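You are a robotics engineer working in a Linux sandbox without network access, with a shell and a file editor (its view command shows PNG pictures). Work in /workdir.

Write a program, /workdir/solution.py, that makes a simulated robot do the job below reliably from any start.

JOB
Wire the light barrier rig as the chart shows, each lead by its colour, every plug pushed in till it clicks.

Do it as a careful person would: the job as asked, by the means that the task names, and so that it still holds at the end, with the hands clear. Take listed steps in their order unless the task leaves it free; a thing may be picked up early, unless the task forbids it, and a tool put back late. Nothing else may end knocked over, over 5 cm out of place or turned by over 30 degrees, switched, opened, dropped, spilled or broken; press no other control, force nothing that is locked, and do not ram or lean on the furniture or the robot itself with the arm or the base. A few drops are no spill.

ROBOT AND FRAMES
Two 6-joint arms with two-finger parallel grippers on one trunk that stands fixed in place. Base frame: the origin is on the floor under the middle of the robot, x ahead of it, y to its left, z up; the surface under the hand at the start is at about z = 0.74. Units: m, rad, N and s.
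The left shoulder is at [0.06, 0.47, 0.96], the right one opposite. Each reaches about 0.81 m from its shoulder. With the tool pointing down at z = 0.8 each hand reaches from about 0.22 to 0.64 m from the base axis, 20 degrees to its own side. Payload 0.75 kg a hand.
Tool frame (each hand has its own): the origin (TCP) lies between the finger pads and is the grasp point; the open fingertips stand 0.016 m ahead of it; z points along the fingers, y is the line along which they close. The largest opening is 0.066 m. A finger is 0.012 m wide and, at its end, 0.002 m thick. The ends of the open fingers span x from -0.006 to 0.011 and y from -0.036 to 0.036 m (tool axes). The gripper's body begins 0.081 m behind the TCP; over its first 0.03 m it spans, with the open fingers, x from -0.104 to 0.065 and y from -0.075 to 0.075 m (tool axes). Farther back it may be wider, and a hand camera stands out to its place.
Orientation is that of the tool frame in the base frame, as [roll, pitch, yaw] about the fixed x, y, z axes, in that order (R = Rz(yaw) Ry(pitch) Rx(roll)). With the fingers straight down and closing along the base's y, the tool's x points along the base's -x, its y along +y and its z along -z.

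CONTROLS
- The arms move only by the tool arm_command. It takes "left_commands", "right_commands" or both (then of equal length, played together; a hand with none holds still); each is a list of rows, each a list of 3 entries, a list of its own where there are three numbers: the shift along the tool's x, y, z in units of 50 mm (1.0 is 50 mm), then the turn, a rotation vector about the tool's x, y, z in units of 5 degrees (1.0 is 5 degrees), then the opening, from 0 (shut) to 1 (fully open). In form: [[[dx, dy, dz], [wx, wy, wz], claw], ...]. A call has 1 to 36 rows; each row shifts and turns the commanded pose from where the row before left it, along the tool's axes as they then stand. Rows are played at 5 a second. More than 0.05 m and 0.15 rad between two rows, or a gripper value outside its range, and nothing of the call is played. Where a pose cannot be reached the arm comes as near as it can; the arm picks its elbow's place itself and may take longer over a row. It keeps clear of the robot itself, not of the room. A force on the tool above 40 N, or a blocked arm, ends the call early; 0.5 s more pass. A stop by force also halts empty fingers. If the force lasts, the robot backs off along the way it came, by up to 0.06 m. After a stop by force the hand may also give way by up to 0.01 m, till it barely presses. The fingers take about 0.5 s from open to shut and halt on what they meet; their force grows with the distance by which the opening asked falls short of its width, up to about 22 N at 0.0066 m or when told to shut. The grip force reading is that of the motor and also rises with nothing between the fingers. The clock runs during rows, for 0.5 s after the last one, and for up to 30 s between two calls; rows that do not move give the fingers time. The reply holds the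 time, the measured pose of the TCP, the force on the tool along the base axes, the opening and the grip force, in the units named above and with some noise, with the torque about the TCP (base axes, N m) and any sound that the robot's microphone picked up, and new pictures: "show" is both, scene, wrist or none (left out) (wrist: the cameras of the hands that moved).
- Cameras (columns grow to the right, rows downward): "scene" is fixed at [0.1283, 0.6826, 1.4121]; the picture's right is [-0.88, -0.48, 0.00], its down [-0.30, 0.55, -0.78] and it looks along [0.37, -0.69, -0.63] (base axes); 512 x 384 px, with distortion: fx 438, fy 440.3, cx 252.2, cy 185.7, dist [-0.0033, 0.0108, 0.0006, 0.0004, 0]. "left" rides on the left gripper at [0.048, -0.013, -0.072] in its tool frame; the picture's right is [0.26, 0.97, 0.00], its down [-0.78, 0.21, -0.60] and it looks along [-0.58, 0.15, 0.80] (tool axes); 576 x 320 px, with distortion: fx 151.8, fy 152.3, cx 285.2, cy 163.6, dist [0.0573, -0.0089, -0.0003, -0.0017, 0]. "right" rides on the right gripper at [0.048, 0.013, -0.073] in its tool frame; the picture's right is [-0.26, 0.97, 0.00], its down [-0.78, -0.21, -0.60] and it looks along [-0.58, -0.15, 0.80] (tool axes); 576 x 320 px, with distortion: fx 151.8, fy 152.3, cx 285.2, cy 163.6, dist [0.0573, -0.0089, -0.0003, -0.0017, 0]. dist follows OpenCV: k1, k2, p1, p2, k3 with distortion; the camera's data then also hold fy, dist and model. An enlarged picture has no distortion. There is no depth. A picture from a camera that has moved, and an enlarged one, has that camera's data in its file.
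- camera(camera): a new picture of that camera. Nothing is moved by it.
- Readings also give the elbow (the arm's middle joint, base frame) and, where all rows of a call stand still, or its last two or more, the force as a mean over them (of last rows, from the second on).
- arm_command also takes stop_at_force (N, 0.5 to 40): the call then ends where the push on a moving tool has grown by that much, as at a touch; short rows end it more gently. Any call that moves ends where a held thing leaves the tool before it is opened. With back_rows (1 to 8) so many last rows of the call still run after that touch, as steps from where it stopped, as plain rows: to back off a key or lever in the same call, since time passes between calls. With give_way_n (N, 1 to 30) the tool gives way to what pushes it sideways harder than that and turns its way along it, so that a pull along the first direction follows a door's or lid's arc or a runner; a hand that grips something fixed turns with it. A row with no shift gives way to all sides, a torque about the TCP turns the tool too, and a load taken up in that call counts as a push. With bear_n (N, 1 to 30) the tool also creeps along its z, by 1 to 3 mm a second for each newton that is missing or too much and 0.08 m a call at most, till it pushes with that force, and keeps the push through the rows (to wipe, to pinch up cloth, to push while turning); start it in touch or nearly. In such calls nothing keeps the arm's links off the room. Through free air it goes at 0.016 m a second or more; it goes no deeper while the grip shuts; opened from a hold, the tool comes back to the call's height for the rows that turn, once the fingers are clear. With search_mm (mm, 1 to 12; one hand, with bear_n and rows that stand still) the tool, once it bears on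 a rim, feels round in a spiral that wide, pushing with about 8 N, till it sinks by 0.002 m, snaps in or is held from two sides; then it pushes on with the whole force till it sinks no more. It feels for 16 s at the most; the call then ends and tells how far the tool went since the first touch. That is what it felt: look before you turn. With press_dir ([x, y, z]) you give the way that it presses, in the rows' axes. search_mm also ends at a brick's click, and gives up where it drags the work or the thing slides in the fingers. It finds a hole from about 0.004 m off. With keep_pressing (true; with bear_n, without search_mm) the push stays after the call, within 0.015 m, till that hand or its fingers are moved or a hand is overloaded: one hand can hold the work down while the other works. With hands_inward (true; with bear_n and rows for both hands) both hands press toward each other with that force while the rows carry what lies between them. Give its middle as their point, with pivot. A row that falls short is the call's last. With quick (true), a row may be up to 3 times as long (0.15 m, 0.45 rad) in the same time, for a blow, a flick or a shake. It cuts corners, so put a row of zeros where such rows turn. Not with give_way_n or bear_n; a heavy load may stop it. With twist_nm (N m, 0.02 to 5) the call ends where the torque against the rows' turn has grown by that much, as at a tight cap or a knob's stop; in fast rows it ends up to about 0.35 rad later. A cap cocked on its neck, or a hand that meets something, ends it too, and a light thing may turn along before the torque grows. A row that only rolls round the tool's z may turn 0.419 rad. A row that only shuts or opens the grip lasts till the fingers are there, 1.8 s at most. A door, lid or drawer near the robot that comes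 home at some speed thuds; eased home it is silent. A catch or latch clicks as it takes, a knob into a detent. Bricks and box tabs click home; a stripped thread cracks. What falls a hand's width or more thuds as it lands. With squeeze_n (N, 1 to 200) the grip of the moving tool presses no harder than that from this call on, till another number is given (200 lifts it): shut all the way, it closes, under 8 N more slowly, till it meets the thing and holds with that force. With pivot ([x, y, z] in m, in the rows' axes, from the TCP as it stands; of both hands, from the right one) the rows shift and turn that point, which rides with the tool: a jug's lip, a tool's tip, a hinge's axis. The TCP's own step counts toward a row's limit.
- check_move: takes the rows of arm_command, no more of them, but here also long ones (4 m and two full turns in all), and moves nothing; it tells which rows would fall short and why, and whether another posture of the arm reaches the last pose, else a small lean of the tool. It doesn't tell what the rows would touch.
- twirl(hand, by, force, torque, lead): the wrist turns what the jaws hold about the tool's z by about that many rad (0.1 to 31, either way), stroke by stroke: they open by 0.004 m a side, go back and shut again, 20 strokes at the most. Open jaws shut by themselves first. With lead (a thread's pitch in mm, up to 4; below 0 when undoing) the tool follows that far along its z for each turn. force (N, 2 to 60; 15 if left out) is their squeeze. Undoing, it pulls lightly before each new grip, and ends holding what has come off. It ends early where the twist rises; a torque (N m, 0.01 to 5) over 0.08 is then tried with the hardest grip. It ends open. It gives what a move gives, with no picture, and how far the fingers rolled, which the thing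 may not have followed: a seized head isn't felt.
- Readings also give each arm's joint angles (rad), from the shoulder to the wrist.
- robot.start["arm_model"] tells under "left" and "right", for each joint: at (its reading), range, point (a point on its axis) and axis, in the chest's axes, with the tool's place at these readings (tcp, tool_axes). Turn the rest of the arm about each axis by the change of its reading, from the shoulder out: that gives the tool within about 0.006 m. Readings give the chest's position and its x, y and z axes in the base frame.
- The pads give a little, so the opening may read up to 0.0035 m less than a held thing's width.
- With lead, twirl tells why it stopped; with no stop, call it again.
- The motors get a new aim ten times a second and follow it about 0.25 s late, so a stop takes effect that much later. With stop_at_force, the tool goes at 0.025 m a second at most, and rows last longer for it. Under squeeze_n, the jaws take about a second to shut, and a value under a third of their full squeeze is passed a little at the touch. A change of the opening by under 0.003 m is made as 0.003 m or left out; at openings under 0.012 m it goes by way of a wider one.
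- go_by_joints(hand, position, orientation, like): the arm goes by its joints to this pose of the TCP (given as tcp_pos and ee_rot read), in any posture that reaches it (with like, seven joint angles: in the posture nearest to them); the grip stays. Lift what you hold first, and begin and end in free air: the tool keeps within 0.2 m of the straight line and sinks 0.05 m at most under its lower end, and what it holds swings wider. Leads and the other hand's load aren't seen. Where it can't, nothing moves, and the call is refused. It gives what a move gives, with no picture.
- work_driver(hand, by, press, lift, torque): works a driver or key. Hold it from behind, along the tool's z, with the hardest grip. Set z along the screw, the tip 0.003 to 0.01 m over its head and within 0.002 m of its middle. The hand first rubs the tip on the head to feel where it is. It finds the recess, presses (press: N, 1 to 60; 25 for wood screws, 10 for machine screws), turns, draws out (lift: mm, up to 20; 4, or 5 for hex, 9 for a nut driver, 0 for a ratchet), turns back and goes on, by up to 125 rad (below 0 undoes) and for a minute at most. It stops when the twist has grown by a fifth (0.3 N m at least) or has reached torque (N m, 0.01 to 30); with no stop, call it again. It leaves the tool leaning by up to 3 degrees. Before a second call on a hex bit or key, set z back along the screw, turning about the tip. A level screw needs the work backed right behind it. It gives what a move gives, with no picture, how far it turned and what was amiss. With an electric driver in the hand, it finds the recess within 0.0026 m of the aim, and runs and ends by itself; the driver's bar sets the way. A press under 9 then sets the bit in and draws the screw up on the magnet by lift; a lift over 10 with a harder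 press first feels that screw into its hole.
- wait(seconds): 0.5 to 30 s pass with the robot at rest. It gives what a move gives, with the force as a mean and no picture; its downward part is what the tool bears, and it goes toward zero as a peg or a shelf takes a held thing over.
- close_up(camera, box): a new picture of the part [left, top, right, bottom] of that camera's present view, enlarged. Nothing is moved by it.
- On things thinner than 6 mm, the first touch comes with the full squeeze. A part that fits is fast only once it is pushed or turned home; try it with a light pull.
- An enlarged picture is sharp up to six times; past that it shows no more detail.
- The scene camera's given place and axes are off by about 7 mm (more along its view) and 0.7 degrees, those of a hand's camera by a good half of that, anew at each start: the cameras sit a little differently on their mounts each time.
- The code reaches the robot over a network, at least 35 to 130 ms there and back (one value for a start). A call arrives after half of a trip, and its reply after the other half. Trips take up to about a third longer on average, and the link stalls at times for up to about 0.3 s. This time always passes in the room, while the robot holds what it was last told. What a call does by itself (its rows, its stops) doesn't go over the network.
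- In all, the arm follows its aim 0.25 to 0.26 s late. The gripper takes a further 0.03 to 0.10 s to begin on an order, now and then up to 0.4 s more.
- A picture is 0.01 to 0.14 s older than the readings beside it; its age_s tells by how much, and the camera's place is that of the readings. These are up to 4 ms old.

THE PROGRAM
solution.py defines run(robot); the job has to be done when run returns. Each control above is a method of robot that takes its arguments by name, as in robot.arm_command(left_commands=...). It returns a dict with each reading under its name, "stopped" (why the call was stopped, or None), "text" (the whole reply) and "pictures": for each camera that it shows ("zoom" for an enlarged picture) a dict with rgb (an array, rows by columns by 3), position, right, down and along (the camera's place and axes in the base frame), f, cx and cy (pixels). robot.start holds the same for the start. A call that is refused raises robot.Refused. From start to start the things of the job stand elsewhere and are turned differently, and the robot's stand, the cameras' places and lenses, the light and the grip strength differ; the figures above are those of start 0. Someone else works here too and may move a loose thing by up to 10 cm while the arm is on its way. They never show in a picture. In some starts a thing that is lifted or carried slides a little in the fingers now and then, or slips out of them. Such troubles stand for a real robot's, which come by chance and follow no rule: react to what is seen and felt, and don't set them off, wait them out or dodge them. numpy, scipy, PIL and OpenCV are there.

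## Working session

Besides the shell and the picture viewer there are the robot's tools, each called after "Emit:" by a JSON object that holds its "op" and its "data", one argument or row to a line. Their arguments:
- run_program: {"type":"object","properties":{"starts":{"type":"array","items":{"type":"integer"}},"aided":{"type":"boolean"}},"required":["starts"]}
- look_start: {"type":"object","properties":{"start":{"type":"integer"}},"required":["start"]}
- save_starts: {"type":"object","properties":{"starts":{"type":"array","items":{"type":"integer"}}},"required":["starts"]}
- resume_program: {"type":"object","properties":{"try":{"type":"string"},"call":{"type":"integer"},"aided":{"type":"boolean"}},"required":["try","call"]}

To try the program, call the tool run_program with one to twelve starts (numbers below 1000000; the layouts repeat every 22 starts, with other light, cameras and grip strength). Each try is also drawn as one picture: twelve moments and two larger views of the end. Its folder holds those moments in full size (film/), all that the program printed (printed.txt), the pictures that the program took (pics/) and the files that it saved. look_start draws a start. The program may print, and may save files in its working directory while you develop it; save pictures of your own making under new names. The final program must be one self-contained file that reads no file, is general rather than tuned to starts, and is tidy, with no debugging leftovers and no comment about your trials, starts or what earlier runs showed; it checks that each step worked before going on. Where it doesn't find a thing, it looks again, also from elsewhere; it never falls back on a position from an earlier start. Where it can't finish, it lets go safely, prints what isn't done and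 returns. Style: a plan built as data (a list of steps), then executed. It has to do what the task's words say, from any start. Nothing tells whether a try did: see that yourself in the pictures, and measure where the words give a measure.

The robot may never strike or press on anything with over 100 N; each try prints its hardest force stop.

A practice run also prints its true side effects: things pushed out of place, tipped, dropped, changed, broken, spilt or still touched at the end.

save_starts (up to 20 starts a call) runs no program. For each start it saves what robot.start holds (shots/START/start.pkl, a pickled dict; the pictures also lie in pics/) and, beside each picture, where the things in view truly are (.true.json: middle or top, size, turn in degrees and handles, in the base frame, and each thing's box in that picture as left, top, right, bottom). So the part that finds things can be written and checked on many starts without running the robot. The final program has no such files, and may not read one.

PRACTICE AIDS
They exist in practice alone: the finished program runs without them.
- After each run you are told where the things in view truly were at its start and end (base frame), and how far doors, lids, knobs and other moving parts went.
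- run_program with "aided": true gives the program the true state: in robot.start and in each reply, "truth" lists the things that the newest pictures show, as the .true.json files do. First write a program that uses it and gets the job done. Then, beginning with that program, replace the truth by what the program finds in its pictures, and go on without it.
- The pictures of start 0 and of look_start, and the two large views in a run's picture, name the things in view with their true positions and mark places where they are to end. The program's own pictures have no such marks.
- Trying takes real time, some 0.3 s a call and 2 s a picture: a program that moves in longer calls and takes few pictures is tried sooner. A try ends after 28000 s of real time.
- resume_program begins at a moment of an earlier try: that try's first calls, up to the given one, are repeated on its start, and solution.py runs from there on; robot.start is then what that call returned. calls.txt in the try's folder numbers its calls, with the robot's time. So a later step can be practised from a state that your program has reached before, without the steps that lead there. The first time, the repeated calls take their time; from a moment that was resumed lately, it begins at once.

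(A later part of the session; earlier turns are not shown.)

View /workdir/v/a.png

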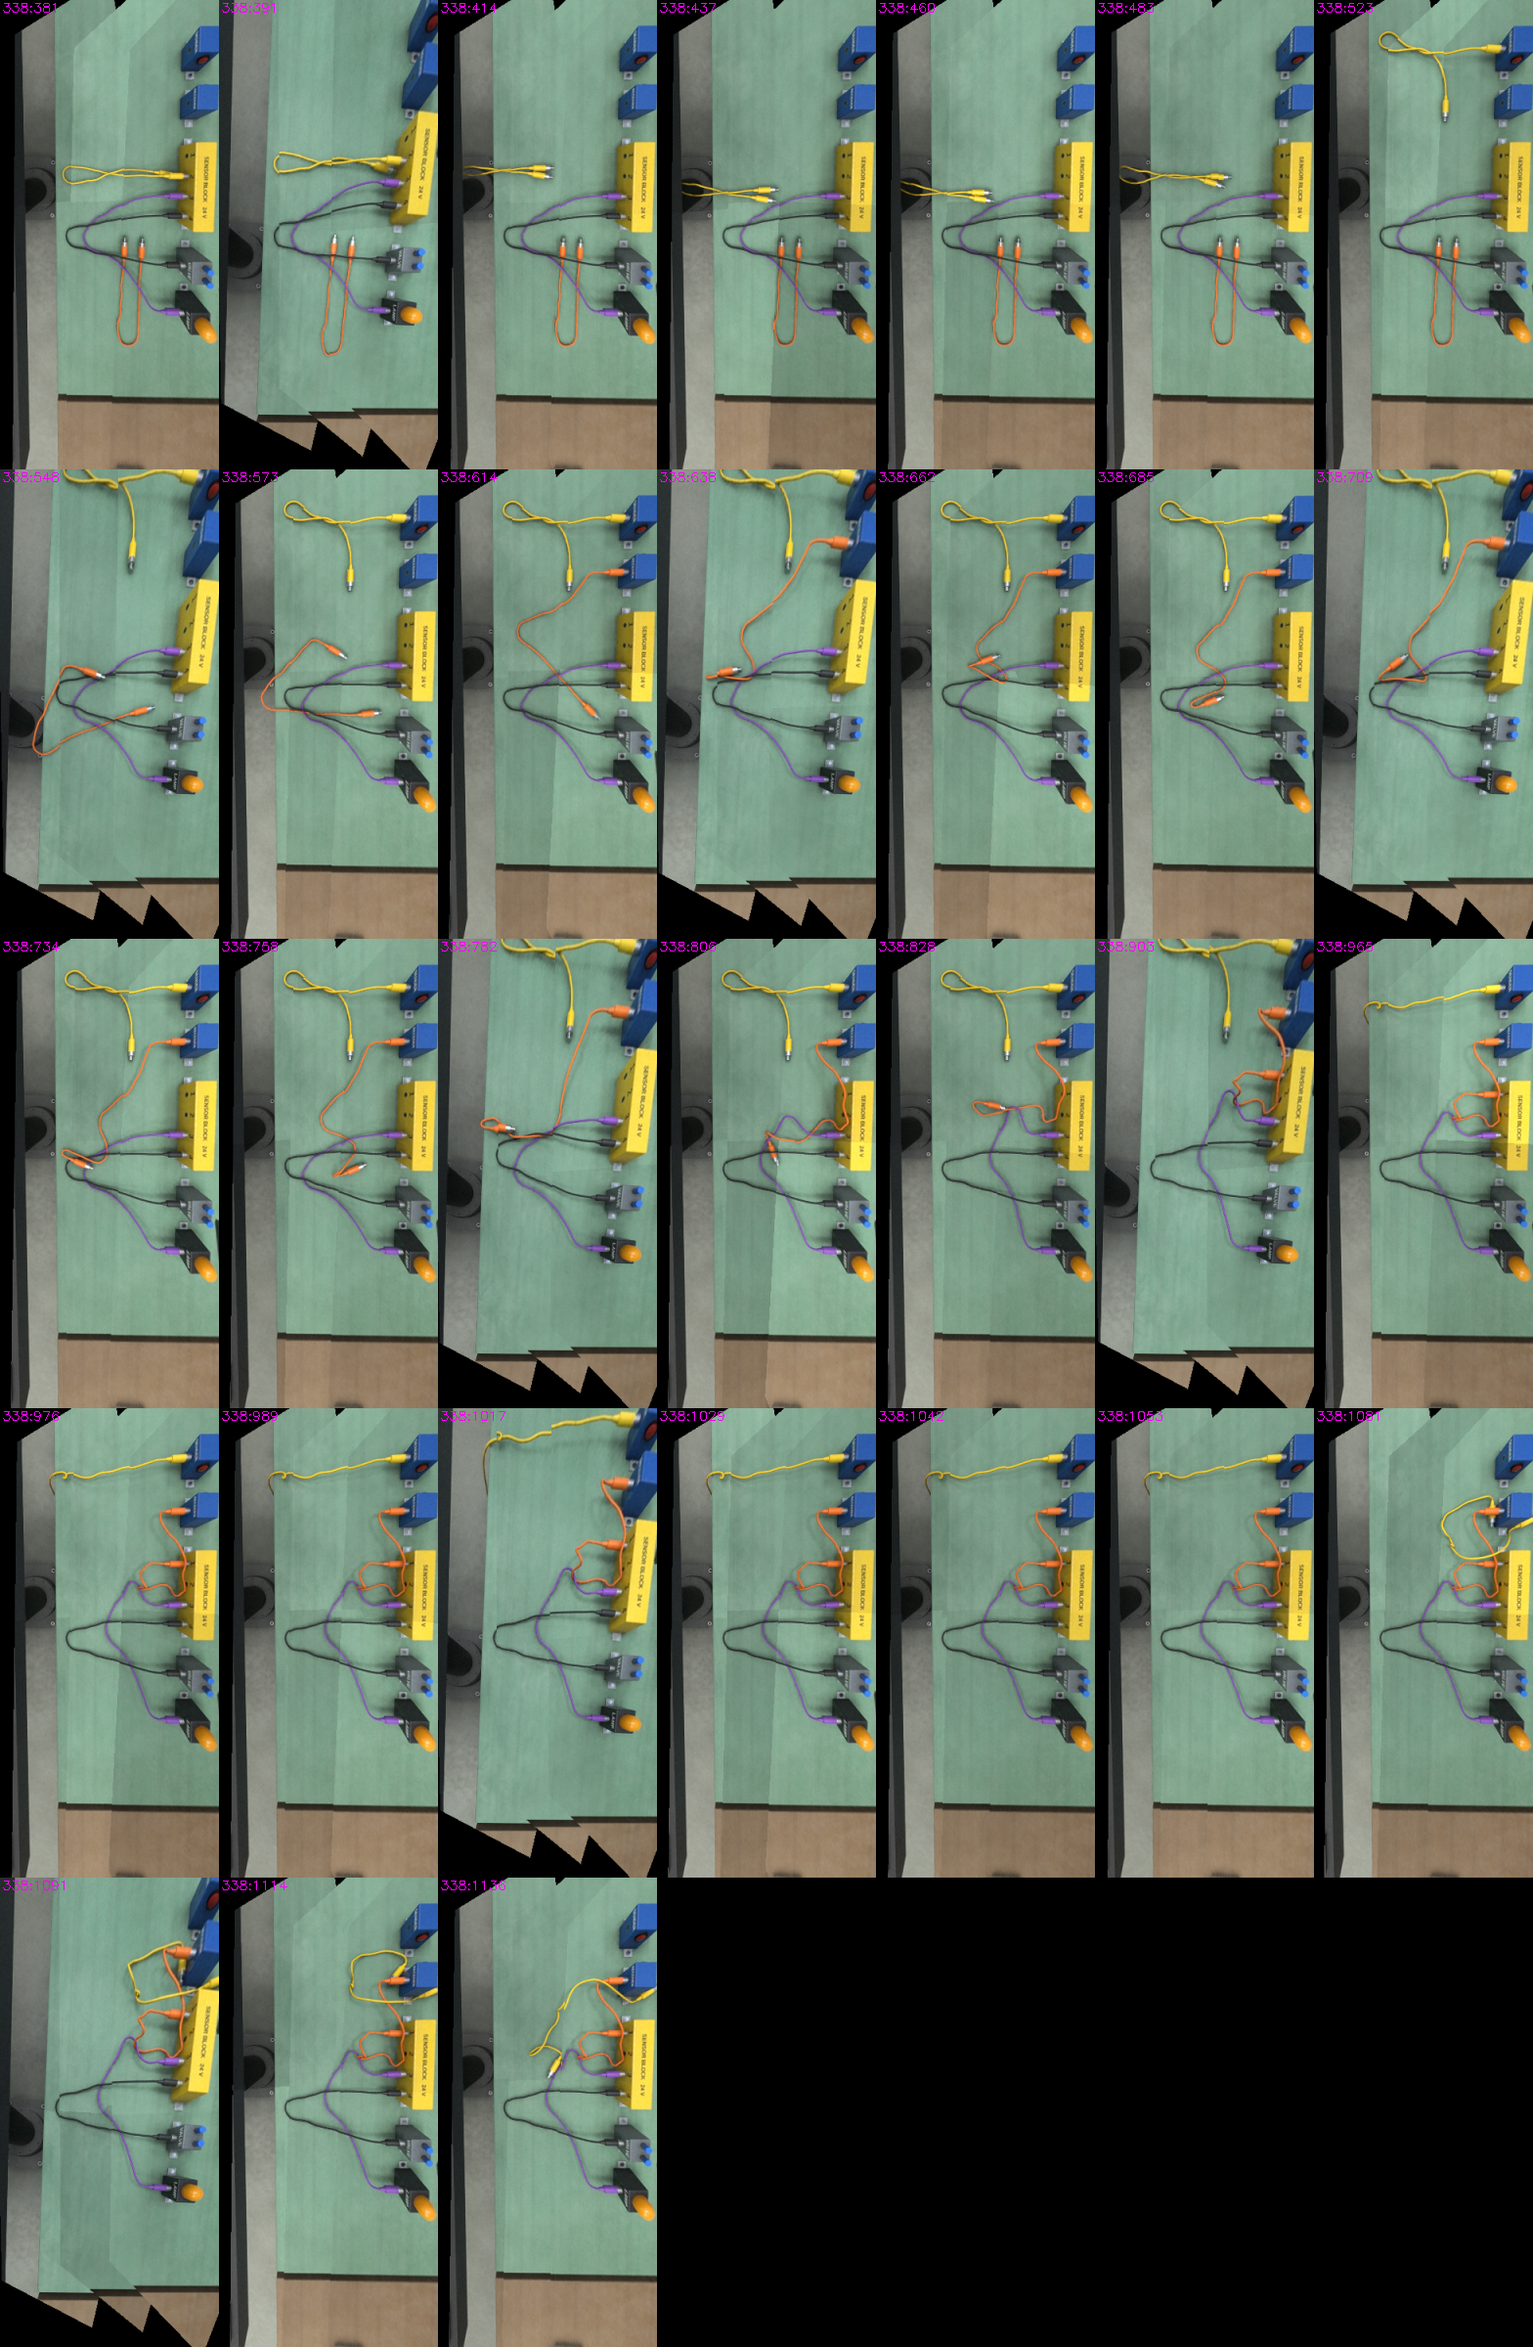

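Emit:
{"op": "run_program", "data": {
  "starts": [341,342,343,344,345,346,347,348,349,350,351]
}}

```text
start 341: the program ran to its end; ended at 690 s after 567 calls; force stops 0; side effects: none; picture: runs/057_start341/film.png
truly, at the start (base frame, m): yellow lead middle [0.399, 0.168, 0.743]; yellow plug middle [0.324, 0.026, 0.747], turned 153.0 degrees; yellow plug middle [0.368, 0.011, 0.747], turned -10.0 degrees; orange lead middle [0.498, -0.343, 0.743]; orange plug middle [0.458, -0.189, 0.747], turned 179.0 degrees; orange plug middle [0.504, -0.184, 0.747], turned 14.0 degrees; black lead middle [0.51, 0.295, 0.743]; black plug middle [0.47, 0.14, 0.747], turned 162.0 degrees; black plug middle [0.515, 0.135, 0.747], turned 166.0 degrees; purple lead middle [0.296, -0.237, 0.743]; purple plug middle [0.299, -0.077, 0.747], turned 163.0 degrees; purple plug middle [0.344, -0.085, 0.747], turned -2.0 degrees
truly, at the end (base frame, m): yellow lead middle [0.446, 0.187, 0.755]; yellow plug middle [0.545, 0.034, 0.775], turned 95.0 degrees; yellow plug middle [0.545, 0.325, 0.777], turned 75.0 degrees; orange lead middle [0.399, 0.12, 0.764]; orange plug middle [0.545, 0.082, 0.776], turned -92.0 degrees; orange plug middle [0.545, 0.205, 0.776], turned -91.0 degrees; black lead middle [0.442, -0.042, 0.762]; black plug middle [0.545, -0.184, 0.776], turned -87.0 degrees; black plug middle [0.546, -0.062, 0.776], turned -94.0 degrees; purple lead middle [0.408, -0.157, 0.754]; purple plug middle [0.545, -0.014, 0.776], turned 87.0 degrees; purple plug middle [0.546, -0.304, 0.776], turned 94.0 degrees

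start 342: the program ran to its end; ended at 739 s after 612 calls; force stops 0; side effects: none; picture: runs/057_start342/film.png
truly, at the start (base frame, m): yellow lead middle [0.275, 0.248, 0.743]; yellow plug middle [0.238, 0.092, 0.747], turned 167.0 degrees; yellow plug middle [0.284, 0.088, 0.747], turned 5.0 degrees; orange lead middle [0.468, -0.179, 0.743]; orange plug middle [0.401, -0.04, 0.747], turned -157.0 degrees; orange plug middle [0.441, -0.019, 0.747], turned 31.0 degrees; black lead middle [0.49, 0.225, 0.743]; black plug middle [0.431, 0.09, 0.747], turned 124.0 degrees; black plug middle [0.468, 0.064, 0.747], turned 141.0 degrees; purple lead middle [0.309, -0.209, 0.743]; purple plug middle [0.279, -0.052, 0.747], turned 175.0 degrees; purple plug middle [0.325, -0.05, 0.747], turned 10.0 degrees; wiring chart middle [0.737, -0.003, 0.873], turned -80.0 degrees
truly, at the end (base frame, m): yellow lead middle [0.396, 0.239, 0.758]; yellow plug middle [0.495, 0.084, 0.776], turned -96.0 degrees; yellow plug middle [0.495, 0.375, 0.777], turned 76.0 degrees; orange lead middle [0.341, 0.193, 0.755]; orange plug middle [0.494, 0.254, 0.776], turned 127.0 degrees; orange plug middle [0.495, 0.132, 0.776], turned 87.0 degrees; black lead middle [0.349, -0.095, 0.755]; black plug middle [0.495, -0.135, 0.777], turned -75.0 degrees; black plug middle [0.495, -0.012, 0.775], turned 94.0 degrees; purple lead middle [0.359, -0.112, 0.752]; purple plug middle [0.495, 0.036, 0.775], turned -83.0 degrees; purple plug middle [0.495, -0.255, 0.775], turned 62.0 degrees

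start 343: the program ran to its end; ended at 639 s after 556 calls; force stops 0; side effects: none; picture: runs/057_start343/film.png
truly, at the start (base frame, m): yellow lead middle [0.328, 0.349, 0.743]; yellow plug middle [0.298, 0.187, 0.747], turned 34.0 degrees; yellow plug middle [0.348, 0.195, 0.748], turned -180.0 degrees; orange lead middle [0.334, -0.183, 0.743]; orange plug middle [0.401, -0.038, 0.747], turned 140.0 degrees; orange plug middle [0.439, -0.063, 0.747], turned -25.0 degrees; black lead middle [0.336, 0.328, 0.745]; black plug middle [0.398, 0.174, 0.747], turned 40.0 degrees; black plug middle [0.435, 0.212, 0.747], turned -157.0 degrees; purple lead middle [0.418, -0.087, 0.748]; purple plug middle [0.316, 0.033, 0.747], turned -153.0 degrees; purple plug middle [0.355, 0.056, 0.747], turned 36.0 degrees; wiring chart middle [0.71, 0.013, 0.873], turned -96.0 degrees
truly, at the end (base frame, m): yellow lead middle [0.389, 0.179, 0.753]; yellow plug middle [0.495, 0.325, 0.776], turned 89.0 degrees; yellow plug middle [0.495, 0.034, 0.776], turned 95.0 degrees; orange lead middle [0.35, 0.117, 0.754]; orange plug middle [0.494, 0.205, 0.776], turned -90.0 degrees; orange plug middle [0.495, 0.082, 0.776], turned -89.0 degrees; black lead middle [0.379, -0.048, 0.758]; black plug middle [0.495, -0.184, 0.776], turned 94.0 degrees; black plug middle [0.495, -0.062, 0.775], turned -125.0 degrees; purple lead middle [0.422, -0.176, 0.754]; purple plug middle [0.495, -0.014, 0.775], turned 64.0 degrees; purple plug middle [0.495, -0.305, 0.777], turned 109.0 degrees

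start 344: the program ran to its end; ended at 701 s after 594 calls; force stops 0; side effects: none; picture: runs/057_start344/film.png
truly, at the start (base frame, m): yellow lead middle [0.24, 0.297, 0.743]; yellow plug middle [0.215, 0.14, 0.747], turned 171.0 degrees; yellow plug middle [0.262, 0.139, 0.747], turned 9.0 degrees; orange lead middle [0.252, -0.252, 0.745]; orange plug middle [0.309, -0.111, 0.748], turned 159.0 degrees; orange plug middle [0.349, -0.118, 0.747], turned -1.0 degrees; black lead middle [0.434, 0.271, 0.743]; black plug middle [0.392, 0.122, 0.747], turned 149.0 degrees; black plug middle [0.435, 0.109, 0.747], turned 160.0 degrees; purple lead middle [0.239, -0.177, 0.745]; purple plug middle [0.218, -0.019, 0.747], turned 179.0 degrees; purple plug middle [0.262, -0.019, 0.747], turned 175.0 degrees; wiring chart middle [0.671, 0.047, 0.873], turned -85.0 degrees
truly, at the end (base frame, m): yellow lead middle [0.342, 0.185, 0.757]; yellow plug middle [0.444, 0.325, 0.776], turned 87.0 degrees; yellow plug middle [0.445, 0.034, 0.776], turned -99.0 degrees; orange lead middle [0.3, 0.146, 0.753]; orange plug middle [0.445, 0.082, 0.776], turned -81.0 degrees; orange plug middle [0.445, 0.205, 0.776], turned -87.0 degrees; black lead middle [0.292, -0.137, 0.754]; black plug middle [0.445, -0.185, 0.776], turned 93.0 degrees; black plug middle [0.445, -0.062, 0.776], turned 95.0 degrees; purple lead middle [0.342, -0.166, 0.754]; purple plug middle [0.445, -0.015, 0.775], turned 85.0 degrees; purple plug middle [0.445, -0.305, 0.776], turned 93.0 degrees

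start 345: the program ran to its end; ended at 726 s after 633 calls; force stops 0; side effects: none; picture: runs/057_start345/film.png
truly, at the start (base frame, m): yellow lead middle [0.278, 0.322, 0.743]; yellow plug middle [0.317, 0.167, 0.747], turned -158.0 degrees; yellow plug middle [0.36, 0.185, 0.747], turned -158.0 degrees; orange lead middle [0.503, -0.305, 0.743]; orange plug middle [0.454, -0.153, 0.747], turned -178.0 degrees; orange plug middle [0.499, -0.146, 0.747], turned 17.0 degrees; black lead middle [0.435, 0.31, 0.743]; black plug middle [0.463, 0.152, 0.747], turned -173.0 degrees; black plug middle [0.507, 0.167, 0.747], turned -170.0 degrees; purple lead middle [0.279, -0.322, 0.743]; purple plug middle [0.317, -0.167, 0.747], turned -22.0 degrees; purple plug middle [0.36, -0.185, 0.747], turned -22.0 degrees
truly, at the end (base frame, m): yellow lead middle [0.408, 0.179, 0.754]; yellow plug middle [0.545, 0.034, 0.776], turned 90.0 degrees; yellow plug middle [0.545, 0.325, 0.776], turned 93.0 degrees; orange lead middle [0.393, 0.136, 0.757]; orange plug middle [0.545, 0.205, 0.776], turned -89.0 degrees; orange plug middle [0.545, 0.082, 0.775], turned 75.0 degrees; black lead middle [0.39, -0.113, 0.755]; black plug middle [0.545, -0.184, 0.776], turned -94.0 degrees; black plug middle [0.544, -0.062, 0.776], turned 67.0 degrees; purple lead middle [0.41, -0.164, 0.755]; purple plug middle [0.545, -0.014, 0.776], turned 89.0 degrees; purple plug middle [0.545, -0.304, 0.777], turned 100.0 degrees

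start 346: the program ran to its end; ended at 687 s after 605 calls; force stops 1, the hardest at 40 N; side effects: none; picture: runs/057_start346/film.png
truly, at the start (base frame, m): yellow lead middle [0.248, 0.353, 0.743]; yellow plug middle [0.285, 0.197, 0.747], turned -164.0 degrees; yellow plug middle [0.328, 0.215, 0.747], turned 33.0 degrees; orange lead middle [0.485, -0.22, 0.743]; orange plug middle [0.436, -0.078, 0.747], turned -158.0 degrees; orange plug middle [0.476, -0.058, 0.747], turned 31.0 degrees; black lead middle [0.458, 0.344, 0.743]; black plug middle [0.419, 0.189, 0.747], turned 163.0 degrees; black plug middle [0.465, 0.184, 0.747], turned 166.0 degrees; purple lead middle [0.291, -0.294, 0.743]; purple plug middle [0.285, -0.134, 0.747], turned 166.0 degrees; purple plug middle [0.331, -0.139, 0.747], turned 2.0 degrees; wiring chart middle [0.75, 0.022, 0.873], turned -87.0 degrees
truly, at the end (base frame, m): yellow lead middle [0.358, 0.179, 0.754]; yellow plug middle [0.495, 0.034, 0.775], turned 102.0 degrees; yellow plug middle [0.495, 0.325, 0.777], turned 37.0 degrees; orange lead middle [0.345, 0.173, 0.756]; orange plug middle [0.495, 0.205, 0.776], turned 90.0 degrees; orange plug middle [0.495, 0.082, 0.776], turned 88.0 degrees; black lead middle [0.34, -0.117, 0.756]; black plug middle [0.495, -0.185, 0.776], turned -90.0 degrees; black plug middle [0.495, -0.062, 0.776], turned 94.0 degrees; purple lead middle [0.358, -0.159, 0.755]; purple plug middle [0.495, -0.014, 0.776], turned 83.0 degrees; purple plug middle [0.495, -0.305, 0.777], turned 109.0 degrees

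start 347: the program ran to its end; ended at 677 s after 585 calls; force stops 0; side effects: none; picture: runs/057_start347/film.png
truly, at the start (base frame, m): yellow lead middle [0.286, 0.11, 0.743]; yellow plug middle [0.262, -0.048, 0.747], turned 172.0 degrees; yellow plug middle [0.309, -0.048, 0.747], turned 10.0 degrees; orange lead middle [0.347, -0.283, 0.745]; orange plug middle [0.387, -0.128, 0.747], turned -22.0 degrees; orange plug middle [0.427, -0.145, 0.747], turned -23.0 degrees; black lead middle [0.468, 0.219, 0.743]; black plug middle [0.434, 0.067, 0.747], turned 153.0 degrees; black plug middle [0.479, 0.057, 0.747], turned 164.0 degrees; purple lead middle [0.336, -0.318, 0.744]; purple plug middle [0.286, -0.164, 0.747], turned 13.0 degrees; purple plug middle [0.332, -0.16, 0.748], turned -153.0 degrees; wiring chart middle [0.708, -0.033, 0.873], turned -101.0 degrees
truly, at the end (base frame, m): yellow lead middle [0.383, 0.08, 0.769]; yellow plug middle [0.495, -0.065, 0.776], turned -99.0 degrees; yellow plug middle [0.495, 0.225, 0.776], turned 89.0 degrees; orange lead middle [0.421, -0.038, 0.767]; orange plug middle [0.495, -0.018, 0.777], turned -89.0 degrees; orange plug middle [0.495, 0.105, 0.776], turned -89.0 degrees; black lead middle [0.349, -0.186, 0.759]; black plug middle [0.495, -0.285, 0.775], turned -100.0 degrees; black plug middle [0.495, -0.162, 0.776], turned 92.0 degrees; purple lead middle [0.363, -0.236, 0.758]; purple plug middle [0.495, -0.114, 0.776], turned -87.0 degrees; purple plug middle [0.495, -0.405, 0.776], turned 91.0 degrees

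start 348: the program ran to its end; ended at 658 s after 565 calls; force stops 0; side effects: none; picture: runs/057_start348/film.png
truly, at the start (base frame, m): yellow lead middle [0.304, 0.234, 0.743]; yellow plug middle [0.238, 0.089, 0.747], turned 156.0 degrees; yellow plug middle [0.282, 0.076, 0.747], turned -6.0 degrees; orange lead middle [0.44, -0.29, 0.743]; orange plug middle [0.378, -0.142, 0.747], turned -173.0 degrees; orange plug middle [0.423, -0.131, 0.747], turned 22.0 degrees; black lead middle [0.481, 0.227, 0.743]; black plug middle [0.43, 0.081, 0.747], turned 144.0 degrees; black plug middle [0.472, 0.065, 0.747], turned 156.0 degrees; purple lead middle [0.299, -0.168, 0.743]; purple plug middle [0.363, -0.021, 0.747], turned 141.0 degrees; purple plug middle [0.401, -0.045, 0.747], turned -24.0 degrees; wiring chart middle [0.736, 0.074, 0.873], turned -91.0 degrees
truly, at the end (base frame, m): yellow lead middle [0.358, 0.129, 0.754]; yellow plug middle [0.495, -0.016, 0.776], turned 111.0 degrees; yellow plug middle [0.495, 0.275, 0.775], turned 99.0 degrees; orange lead middle [0.44, -0.005, 0.773]; orange plug middle [0.495, 0.033, 0.777], turned -94.0 degrees; orange plug middle [0.495, 0.154, 0.776], turned -87.0 degrees; black lead middle [0.341, -0.183, 0.758]; black plug middle [0.495, -0.235, 0.776], turned 91.0 degrees; black plug middle [0.495, -0.111, 0.776], turned 118.0 degrees; purple lead middle [0.38, -0.208, 0.757]; purple plug middle [0.495, -0.064, 0.776], turned -66.0 degrees; purple plug middle [0.495, -0.354, 0.777], turned 95.0 degrees

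start 349: the program ran to its end; ended at 879 s after 717 calls; force stops 0; side effects: none; picture: runs/057_start349/film.png
truly, at the start (base frame, m): yellow lead middle [0.239, 0.3, 0.743]; yellow plug middle [0.212, 0.143, 0.747], turned 171.0 degrees; yellow plug middle [0.259, 0.142, 0.747], turned 9.0 degrees; orange lead middle [0.27, -0.149, 0.743]; orange plug middle [0.275, 0.012, 0.747], turned 144.0 degrees; orange plug middle [0.314, -0.012, 0.747], turned -27.0 degrees; black lead middle [0.434, 0.369, 0.743]; black plug middle [0.394, 0.214, 0.747], turned 162.0 degrees; black plug middle [0.44, 0.209, 0.747], turned 166.0 degrees; purple lead middle [0.225, -0.27, 0.743]; purple plug middle [0.187, -0.115, 0.747], turned 178.0 degrees; purple plug middle [0.232, -0.11, 0.747], turned 14.0 degrees
truly, at the end (base frame, m): yellow lead middle [0.329, 0.179, 0.76]; yellow plug middle [0.445, 0.325, 0.777], turned 87.0 degrees; yellow plug middle [0.445, 0.034, 0.775], turned -151.0 degrees; orange lead middle [0.296, 0.121, 0.753]; orange plug middle [0.446, 0.205, 0.776], turned 90.0 degrees; orange plug middle [0.445, 0.082, 0.776], turned -75.0 degrees; black lead middle [0.29, -0.124, 0.756]; black plug middle [0.445, -0.185, 0.776], turned -90.0 degrees; black plug middle [0.445, -0.062, 0.776], turned 91.0 degrees; purple lead middle [0.319, -0.13, 0.763]; purple plug middle [0.445, -0.305, 0.776], turned 86.0 degrees; purple plug middle [0.444, -0.013, 0.776], turned -88.0 degrees

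start 350: the program ran to its end; ended at 1370 s after 1046 calls; force stops 2, the hardest at 53 N; side effects: none; picture: runs/057_start350/film.png
truly, at the start (base frame, m): yellow lead middle [0.335, 0.34, 0.743]; yellow plug middle [0.246, 0.207, 0.747], turned 147.0 degrees; yellow plug middle [0.288, 0.188, 0.747], turned -15.0 degrees; orange lead middle [0.336, -0.233, 0.744]; orange plug middle [0.373, -0.084, 0.747], turned 157.0 degrees; orange plug middle [0.418, -0.089, 0.747], turned 151.0 degrees; black lead middle [0.454, 0.267, 0.744]; black plug middle [0.38, 0.14, 0.747], turned 143.0 degrees; black plug middle [0.419, 0.112, 0.747], turned -34.0 degrees; purple lead middle [0.263, -0.249, 0.744]; purple plug middle [0.245, -0.09, 0.747], turned 1.0 degrees; purple plug middle [0.291, -0.092, 0.747], turned -2.0 degrees
truly, at the end (base frame, m): yellow lead middle [0.358, 0.229, 0.754]; yellow plug middle [0.495, 0.084, 0.776], turned -116.0 degrees; yellow plug middle [0.495, 0.375, 0.776], turned -82.0 degrees; orange lead middle [0.341, 0.184, 0.767]; orange plug middle [0.495, 0.132, 0.775], turned 101.0 degrees; orange plug middle [0.495, 0.254, 0.776], turned -84.0 degrees; black lead middle [0.401, -0.03, 0.761]; black plug middle [0.495, -0.135, 0.775], turned -96.0 degrees; black plug middle [0.495, -0.011, 0.775], turned 87.0 degrees; purple lead middle [0.358, -0.111, 0.754]; purple plug middle [0.495, 0.036, 0.775], turned 62.0 degrees; purple plug middle [0.495, -0.254, 0.775], turned 79.0 degrees

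start 351: the program ran to its end; ended at 793 s after 667 calls; force stops 0; side effects: none; picture: runs/057_start351/film.png
truly, at the start (base frame, m): yellow lead middle [0.244, 0.31, 0.743]; yellow plug middle [0.211, 0.154, 0.747], turned 168.0 degrees; yellow plug middle [0.257, 0.151, 0.747], turned 6.0 degrees; orange lead middle [0.469, -0.106, 0.765]; orange plug middle [0.361, 0.003, 0.747], turned -151.0 degrees; orange plug middle [0.398, 0.029, 0.747], turned 37.0 degrees; black lead middle [0.406, 0.343, 0.743]; black plug middle [0.347, 0.2, 0.747], turned 143.0 degrees; black plug middle [0.389, 0.182, 0.747], turned 154.0 degrees; purple lead middle [0.292, -0.307, 0.743]; purple plug middle [0.283, -0.147, 0.747], turned 167.0 degrees; purple plug middle [0.328, -0.151, 0.747], turned 3.0 degrees; wiring chart middle [0.656, 0.068, 0.873], turned -91.0 degrees
truly, at the end (base frame, m): yellow lead middle [0.34, 0.233, 0.755]; yellow plug middle [0.444, 0.375, 0.777], turned 81.0 degrees; yellow plug middle [0.445, 0.084, 0.776], turned 102.0 degrees; orange lead middle [0.316, 0.132, 0.757]; orange plug middle [0.446, 0.255, 0.776], turned 90.0 degrees; orange plug middle [0.445, 0.132, 0.776], turned 91.0 degrees; black lead middle [0.302, -0.033, 0.759]; black plug middle [0.445, -0.135, 0.776], turned -92.0 degrees; black plug middle [0.445, -0.011, 0.776], turned 109.0 degrees; purple lead middle [0.321, -0.074, 0.761]; purple plug middle [0.445, 0.036, 0.777], turned 106.0 degrees; purple plug middle [0.445, -0.255, 0.776], turned 98.0 degrees
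```

View /workdir/runs/057_start350/film.png

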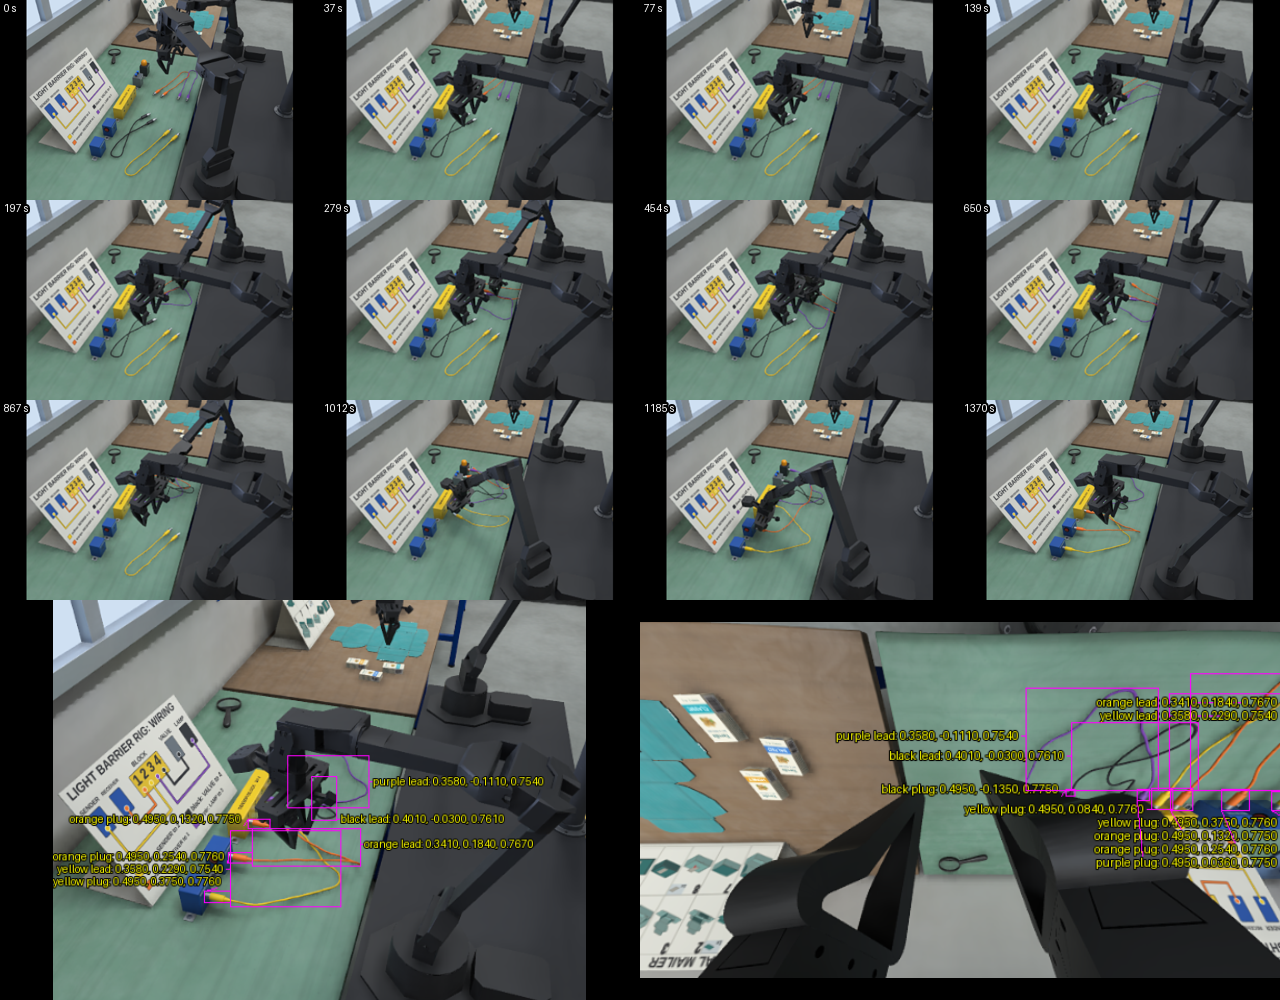

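```bash
cd /workdir && md5sum solution.py runs/056_start330/solution.py runs/057_start351/solution.py; wc -c runs/057_*/printed.txt | tail -12; grep -n "#" solution.py | grep -v "# -----" | cut -c1-150
```

```text
8345b5b735d3de5157f2351662c89269  solution.py
8345b5b735d3de5157f2351662c89269  runs/056_start330/solution.py
8345b5b735d3de5157f2351662c89269  runs/057_start351/solution.py
0 runs/057_start341/printed.txt
0 runs/057_start342/printed.txt
0 runs/057_start343/printed.txt
0 runs/057_start344/printed.txt
0 runs/057_start345/printed.txt
0 runs/057_start346/printed.txt
0 runs/057_start347/printed.txt
0 runs/057_start348/printed.txt
0 runs/057_start349/printed.txt
0 runs/057_start350/printed.txt
0 runs/057_start351/printed.txt
0 total
27:# The rig: a row of level sockets, each marked by a thin bright ring.
37:# A plug, measured back from its tip: pin, metal nut, coloured body, boot.
188:JOINT_SAG = np.array([0.0, 40.0, 25.0, 50.0, 20.0, 0.0]) * 1e-3  # for each metre of the tool's lever
665:# A plug's pose has its origin at the tip and its x along the way that the plug points.
687:        # From afar the black cable takes on the mat's hue, and shows only as a thin dark line.
953:# Stations are x, y, z (m), yaw, pitch, roll (degrees) for the left hand.
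958:CALIBRATION_STATIONS = ((-0.10, 0.12, 0.86, 15, 35, -25), (-0.15, 0.25, 0.85, 0, 45),  # x, y from the rig
960:CHART_STATIONS = ((-0.14, 0.10, 1.03, -20, 60), (-0.18, 0.16, 1.0, -15, 68),  # x from the rig
1072:        self.seated = set()  # the sockets whose plugs are home
1073:        self.urgency = Counter()  # above zero for leads that were seen in danger of sliding off the table
1075:        self.letdowns, self.laid = [], []  # where picks of the present end have failed, and where it has been laid
1219:            arm.relax()  # fingertips that press on the mat would jam as they close
1413:        self.home_depths = {}  # how deep each socket's plug sat after its click; infinite if it has not clicked
```

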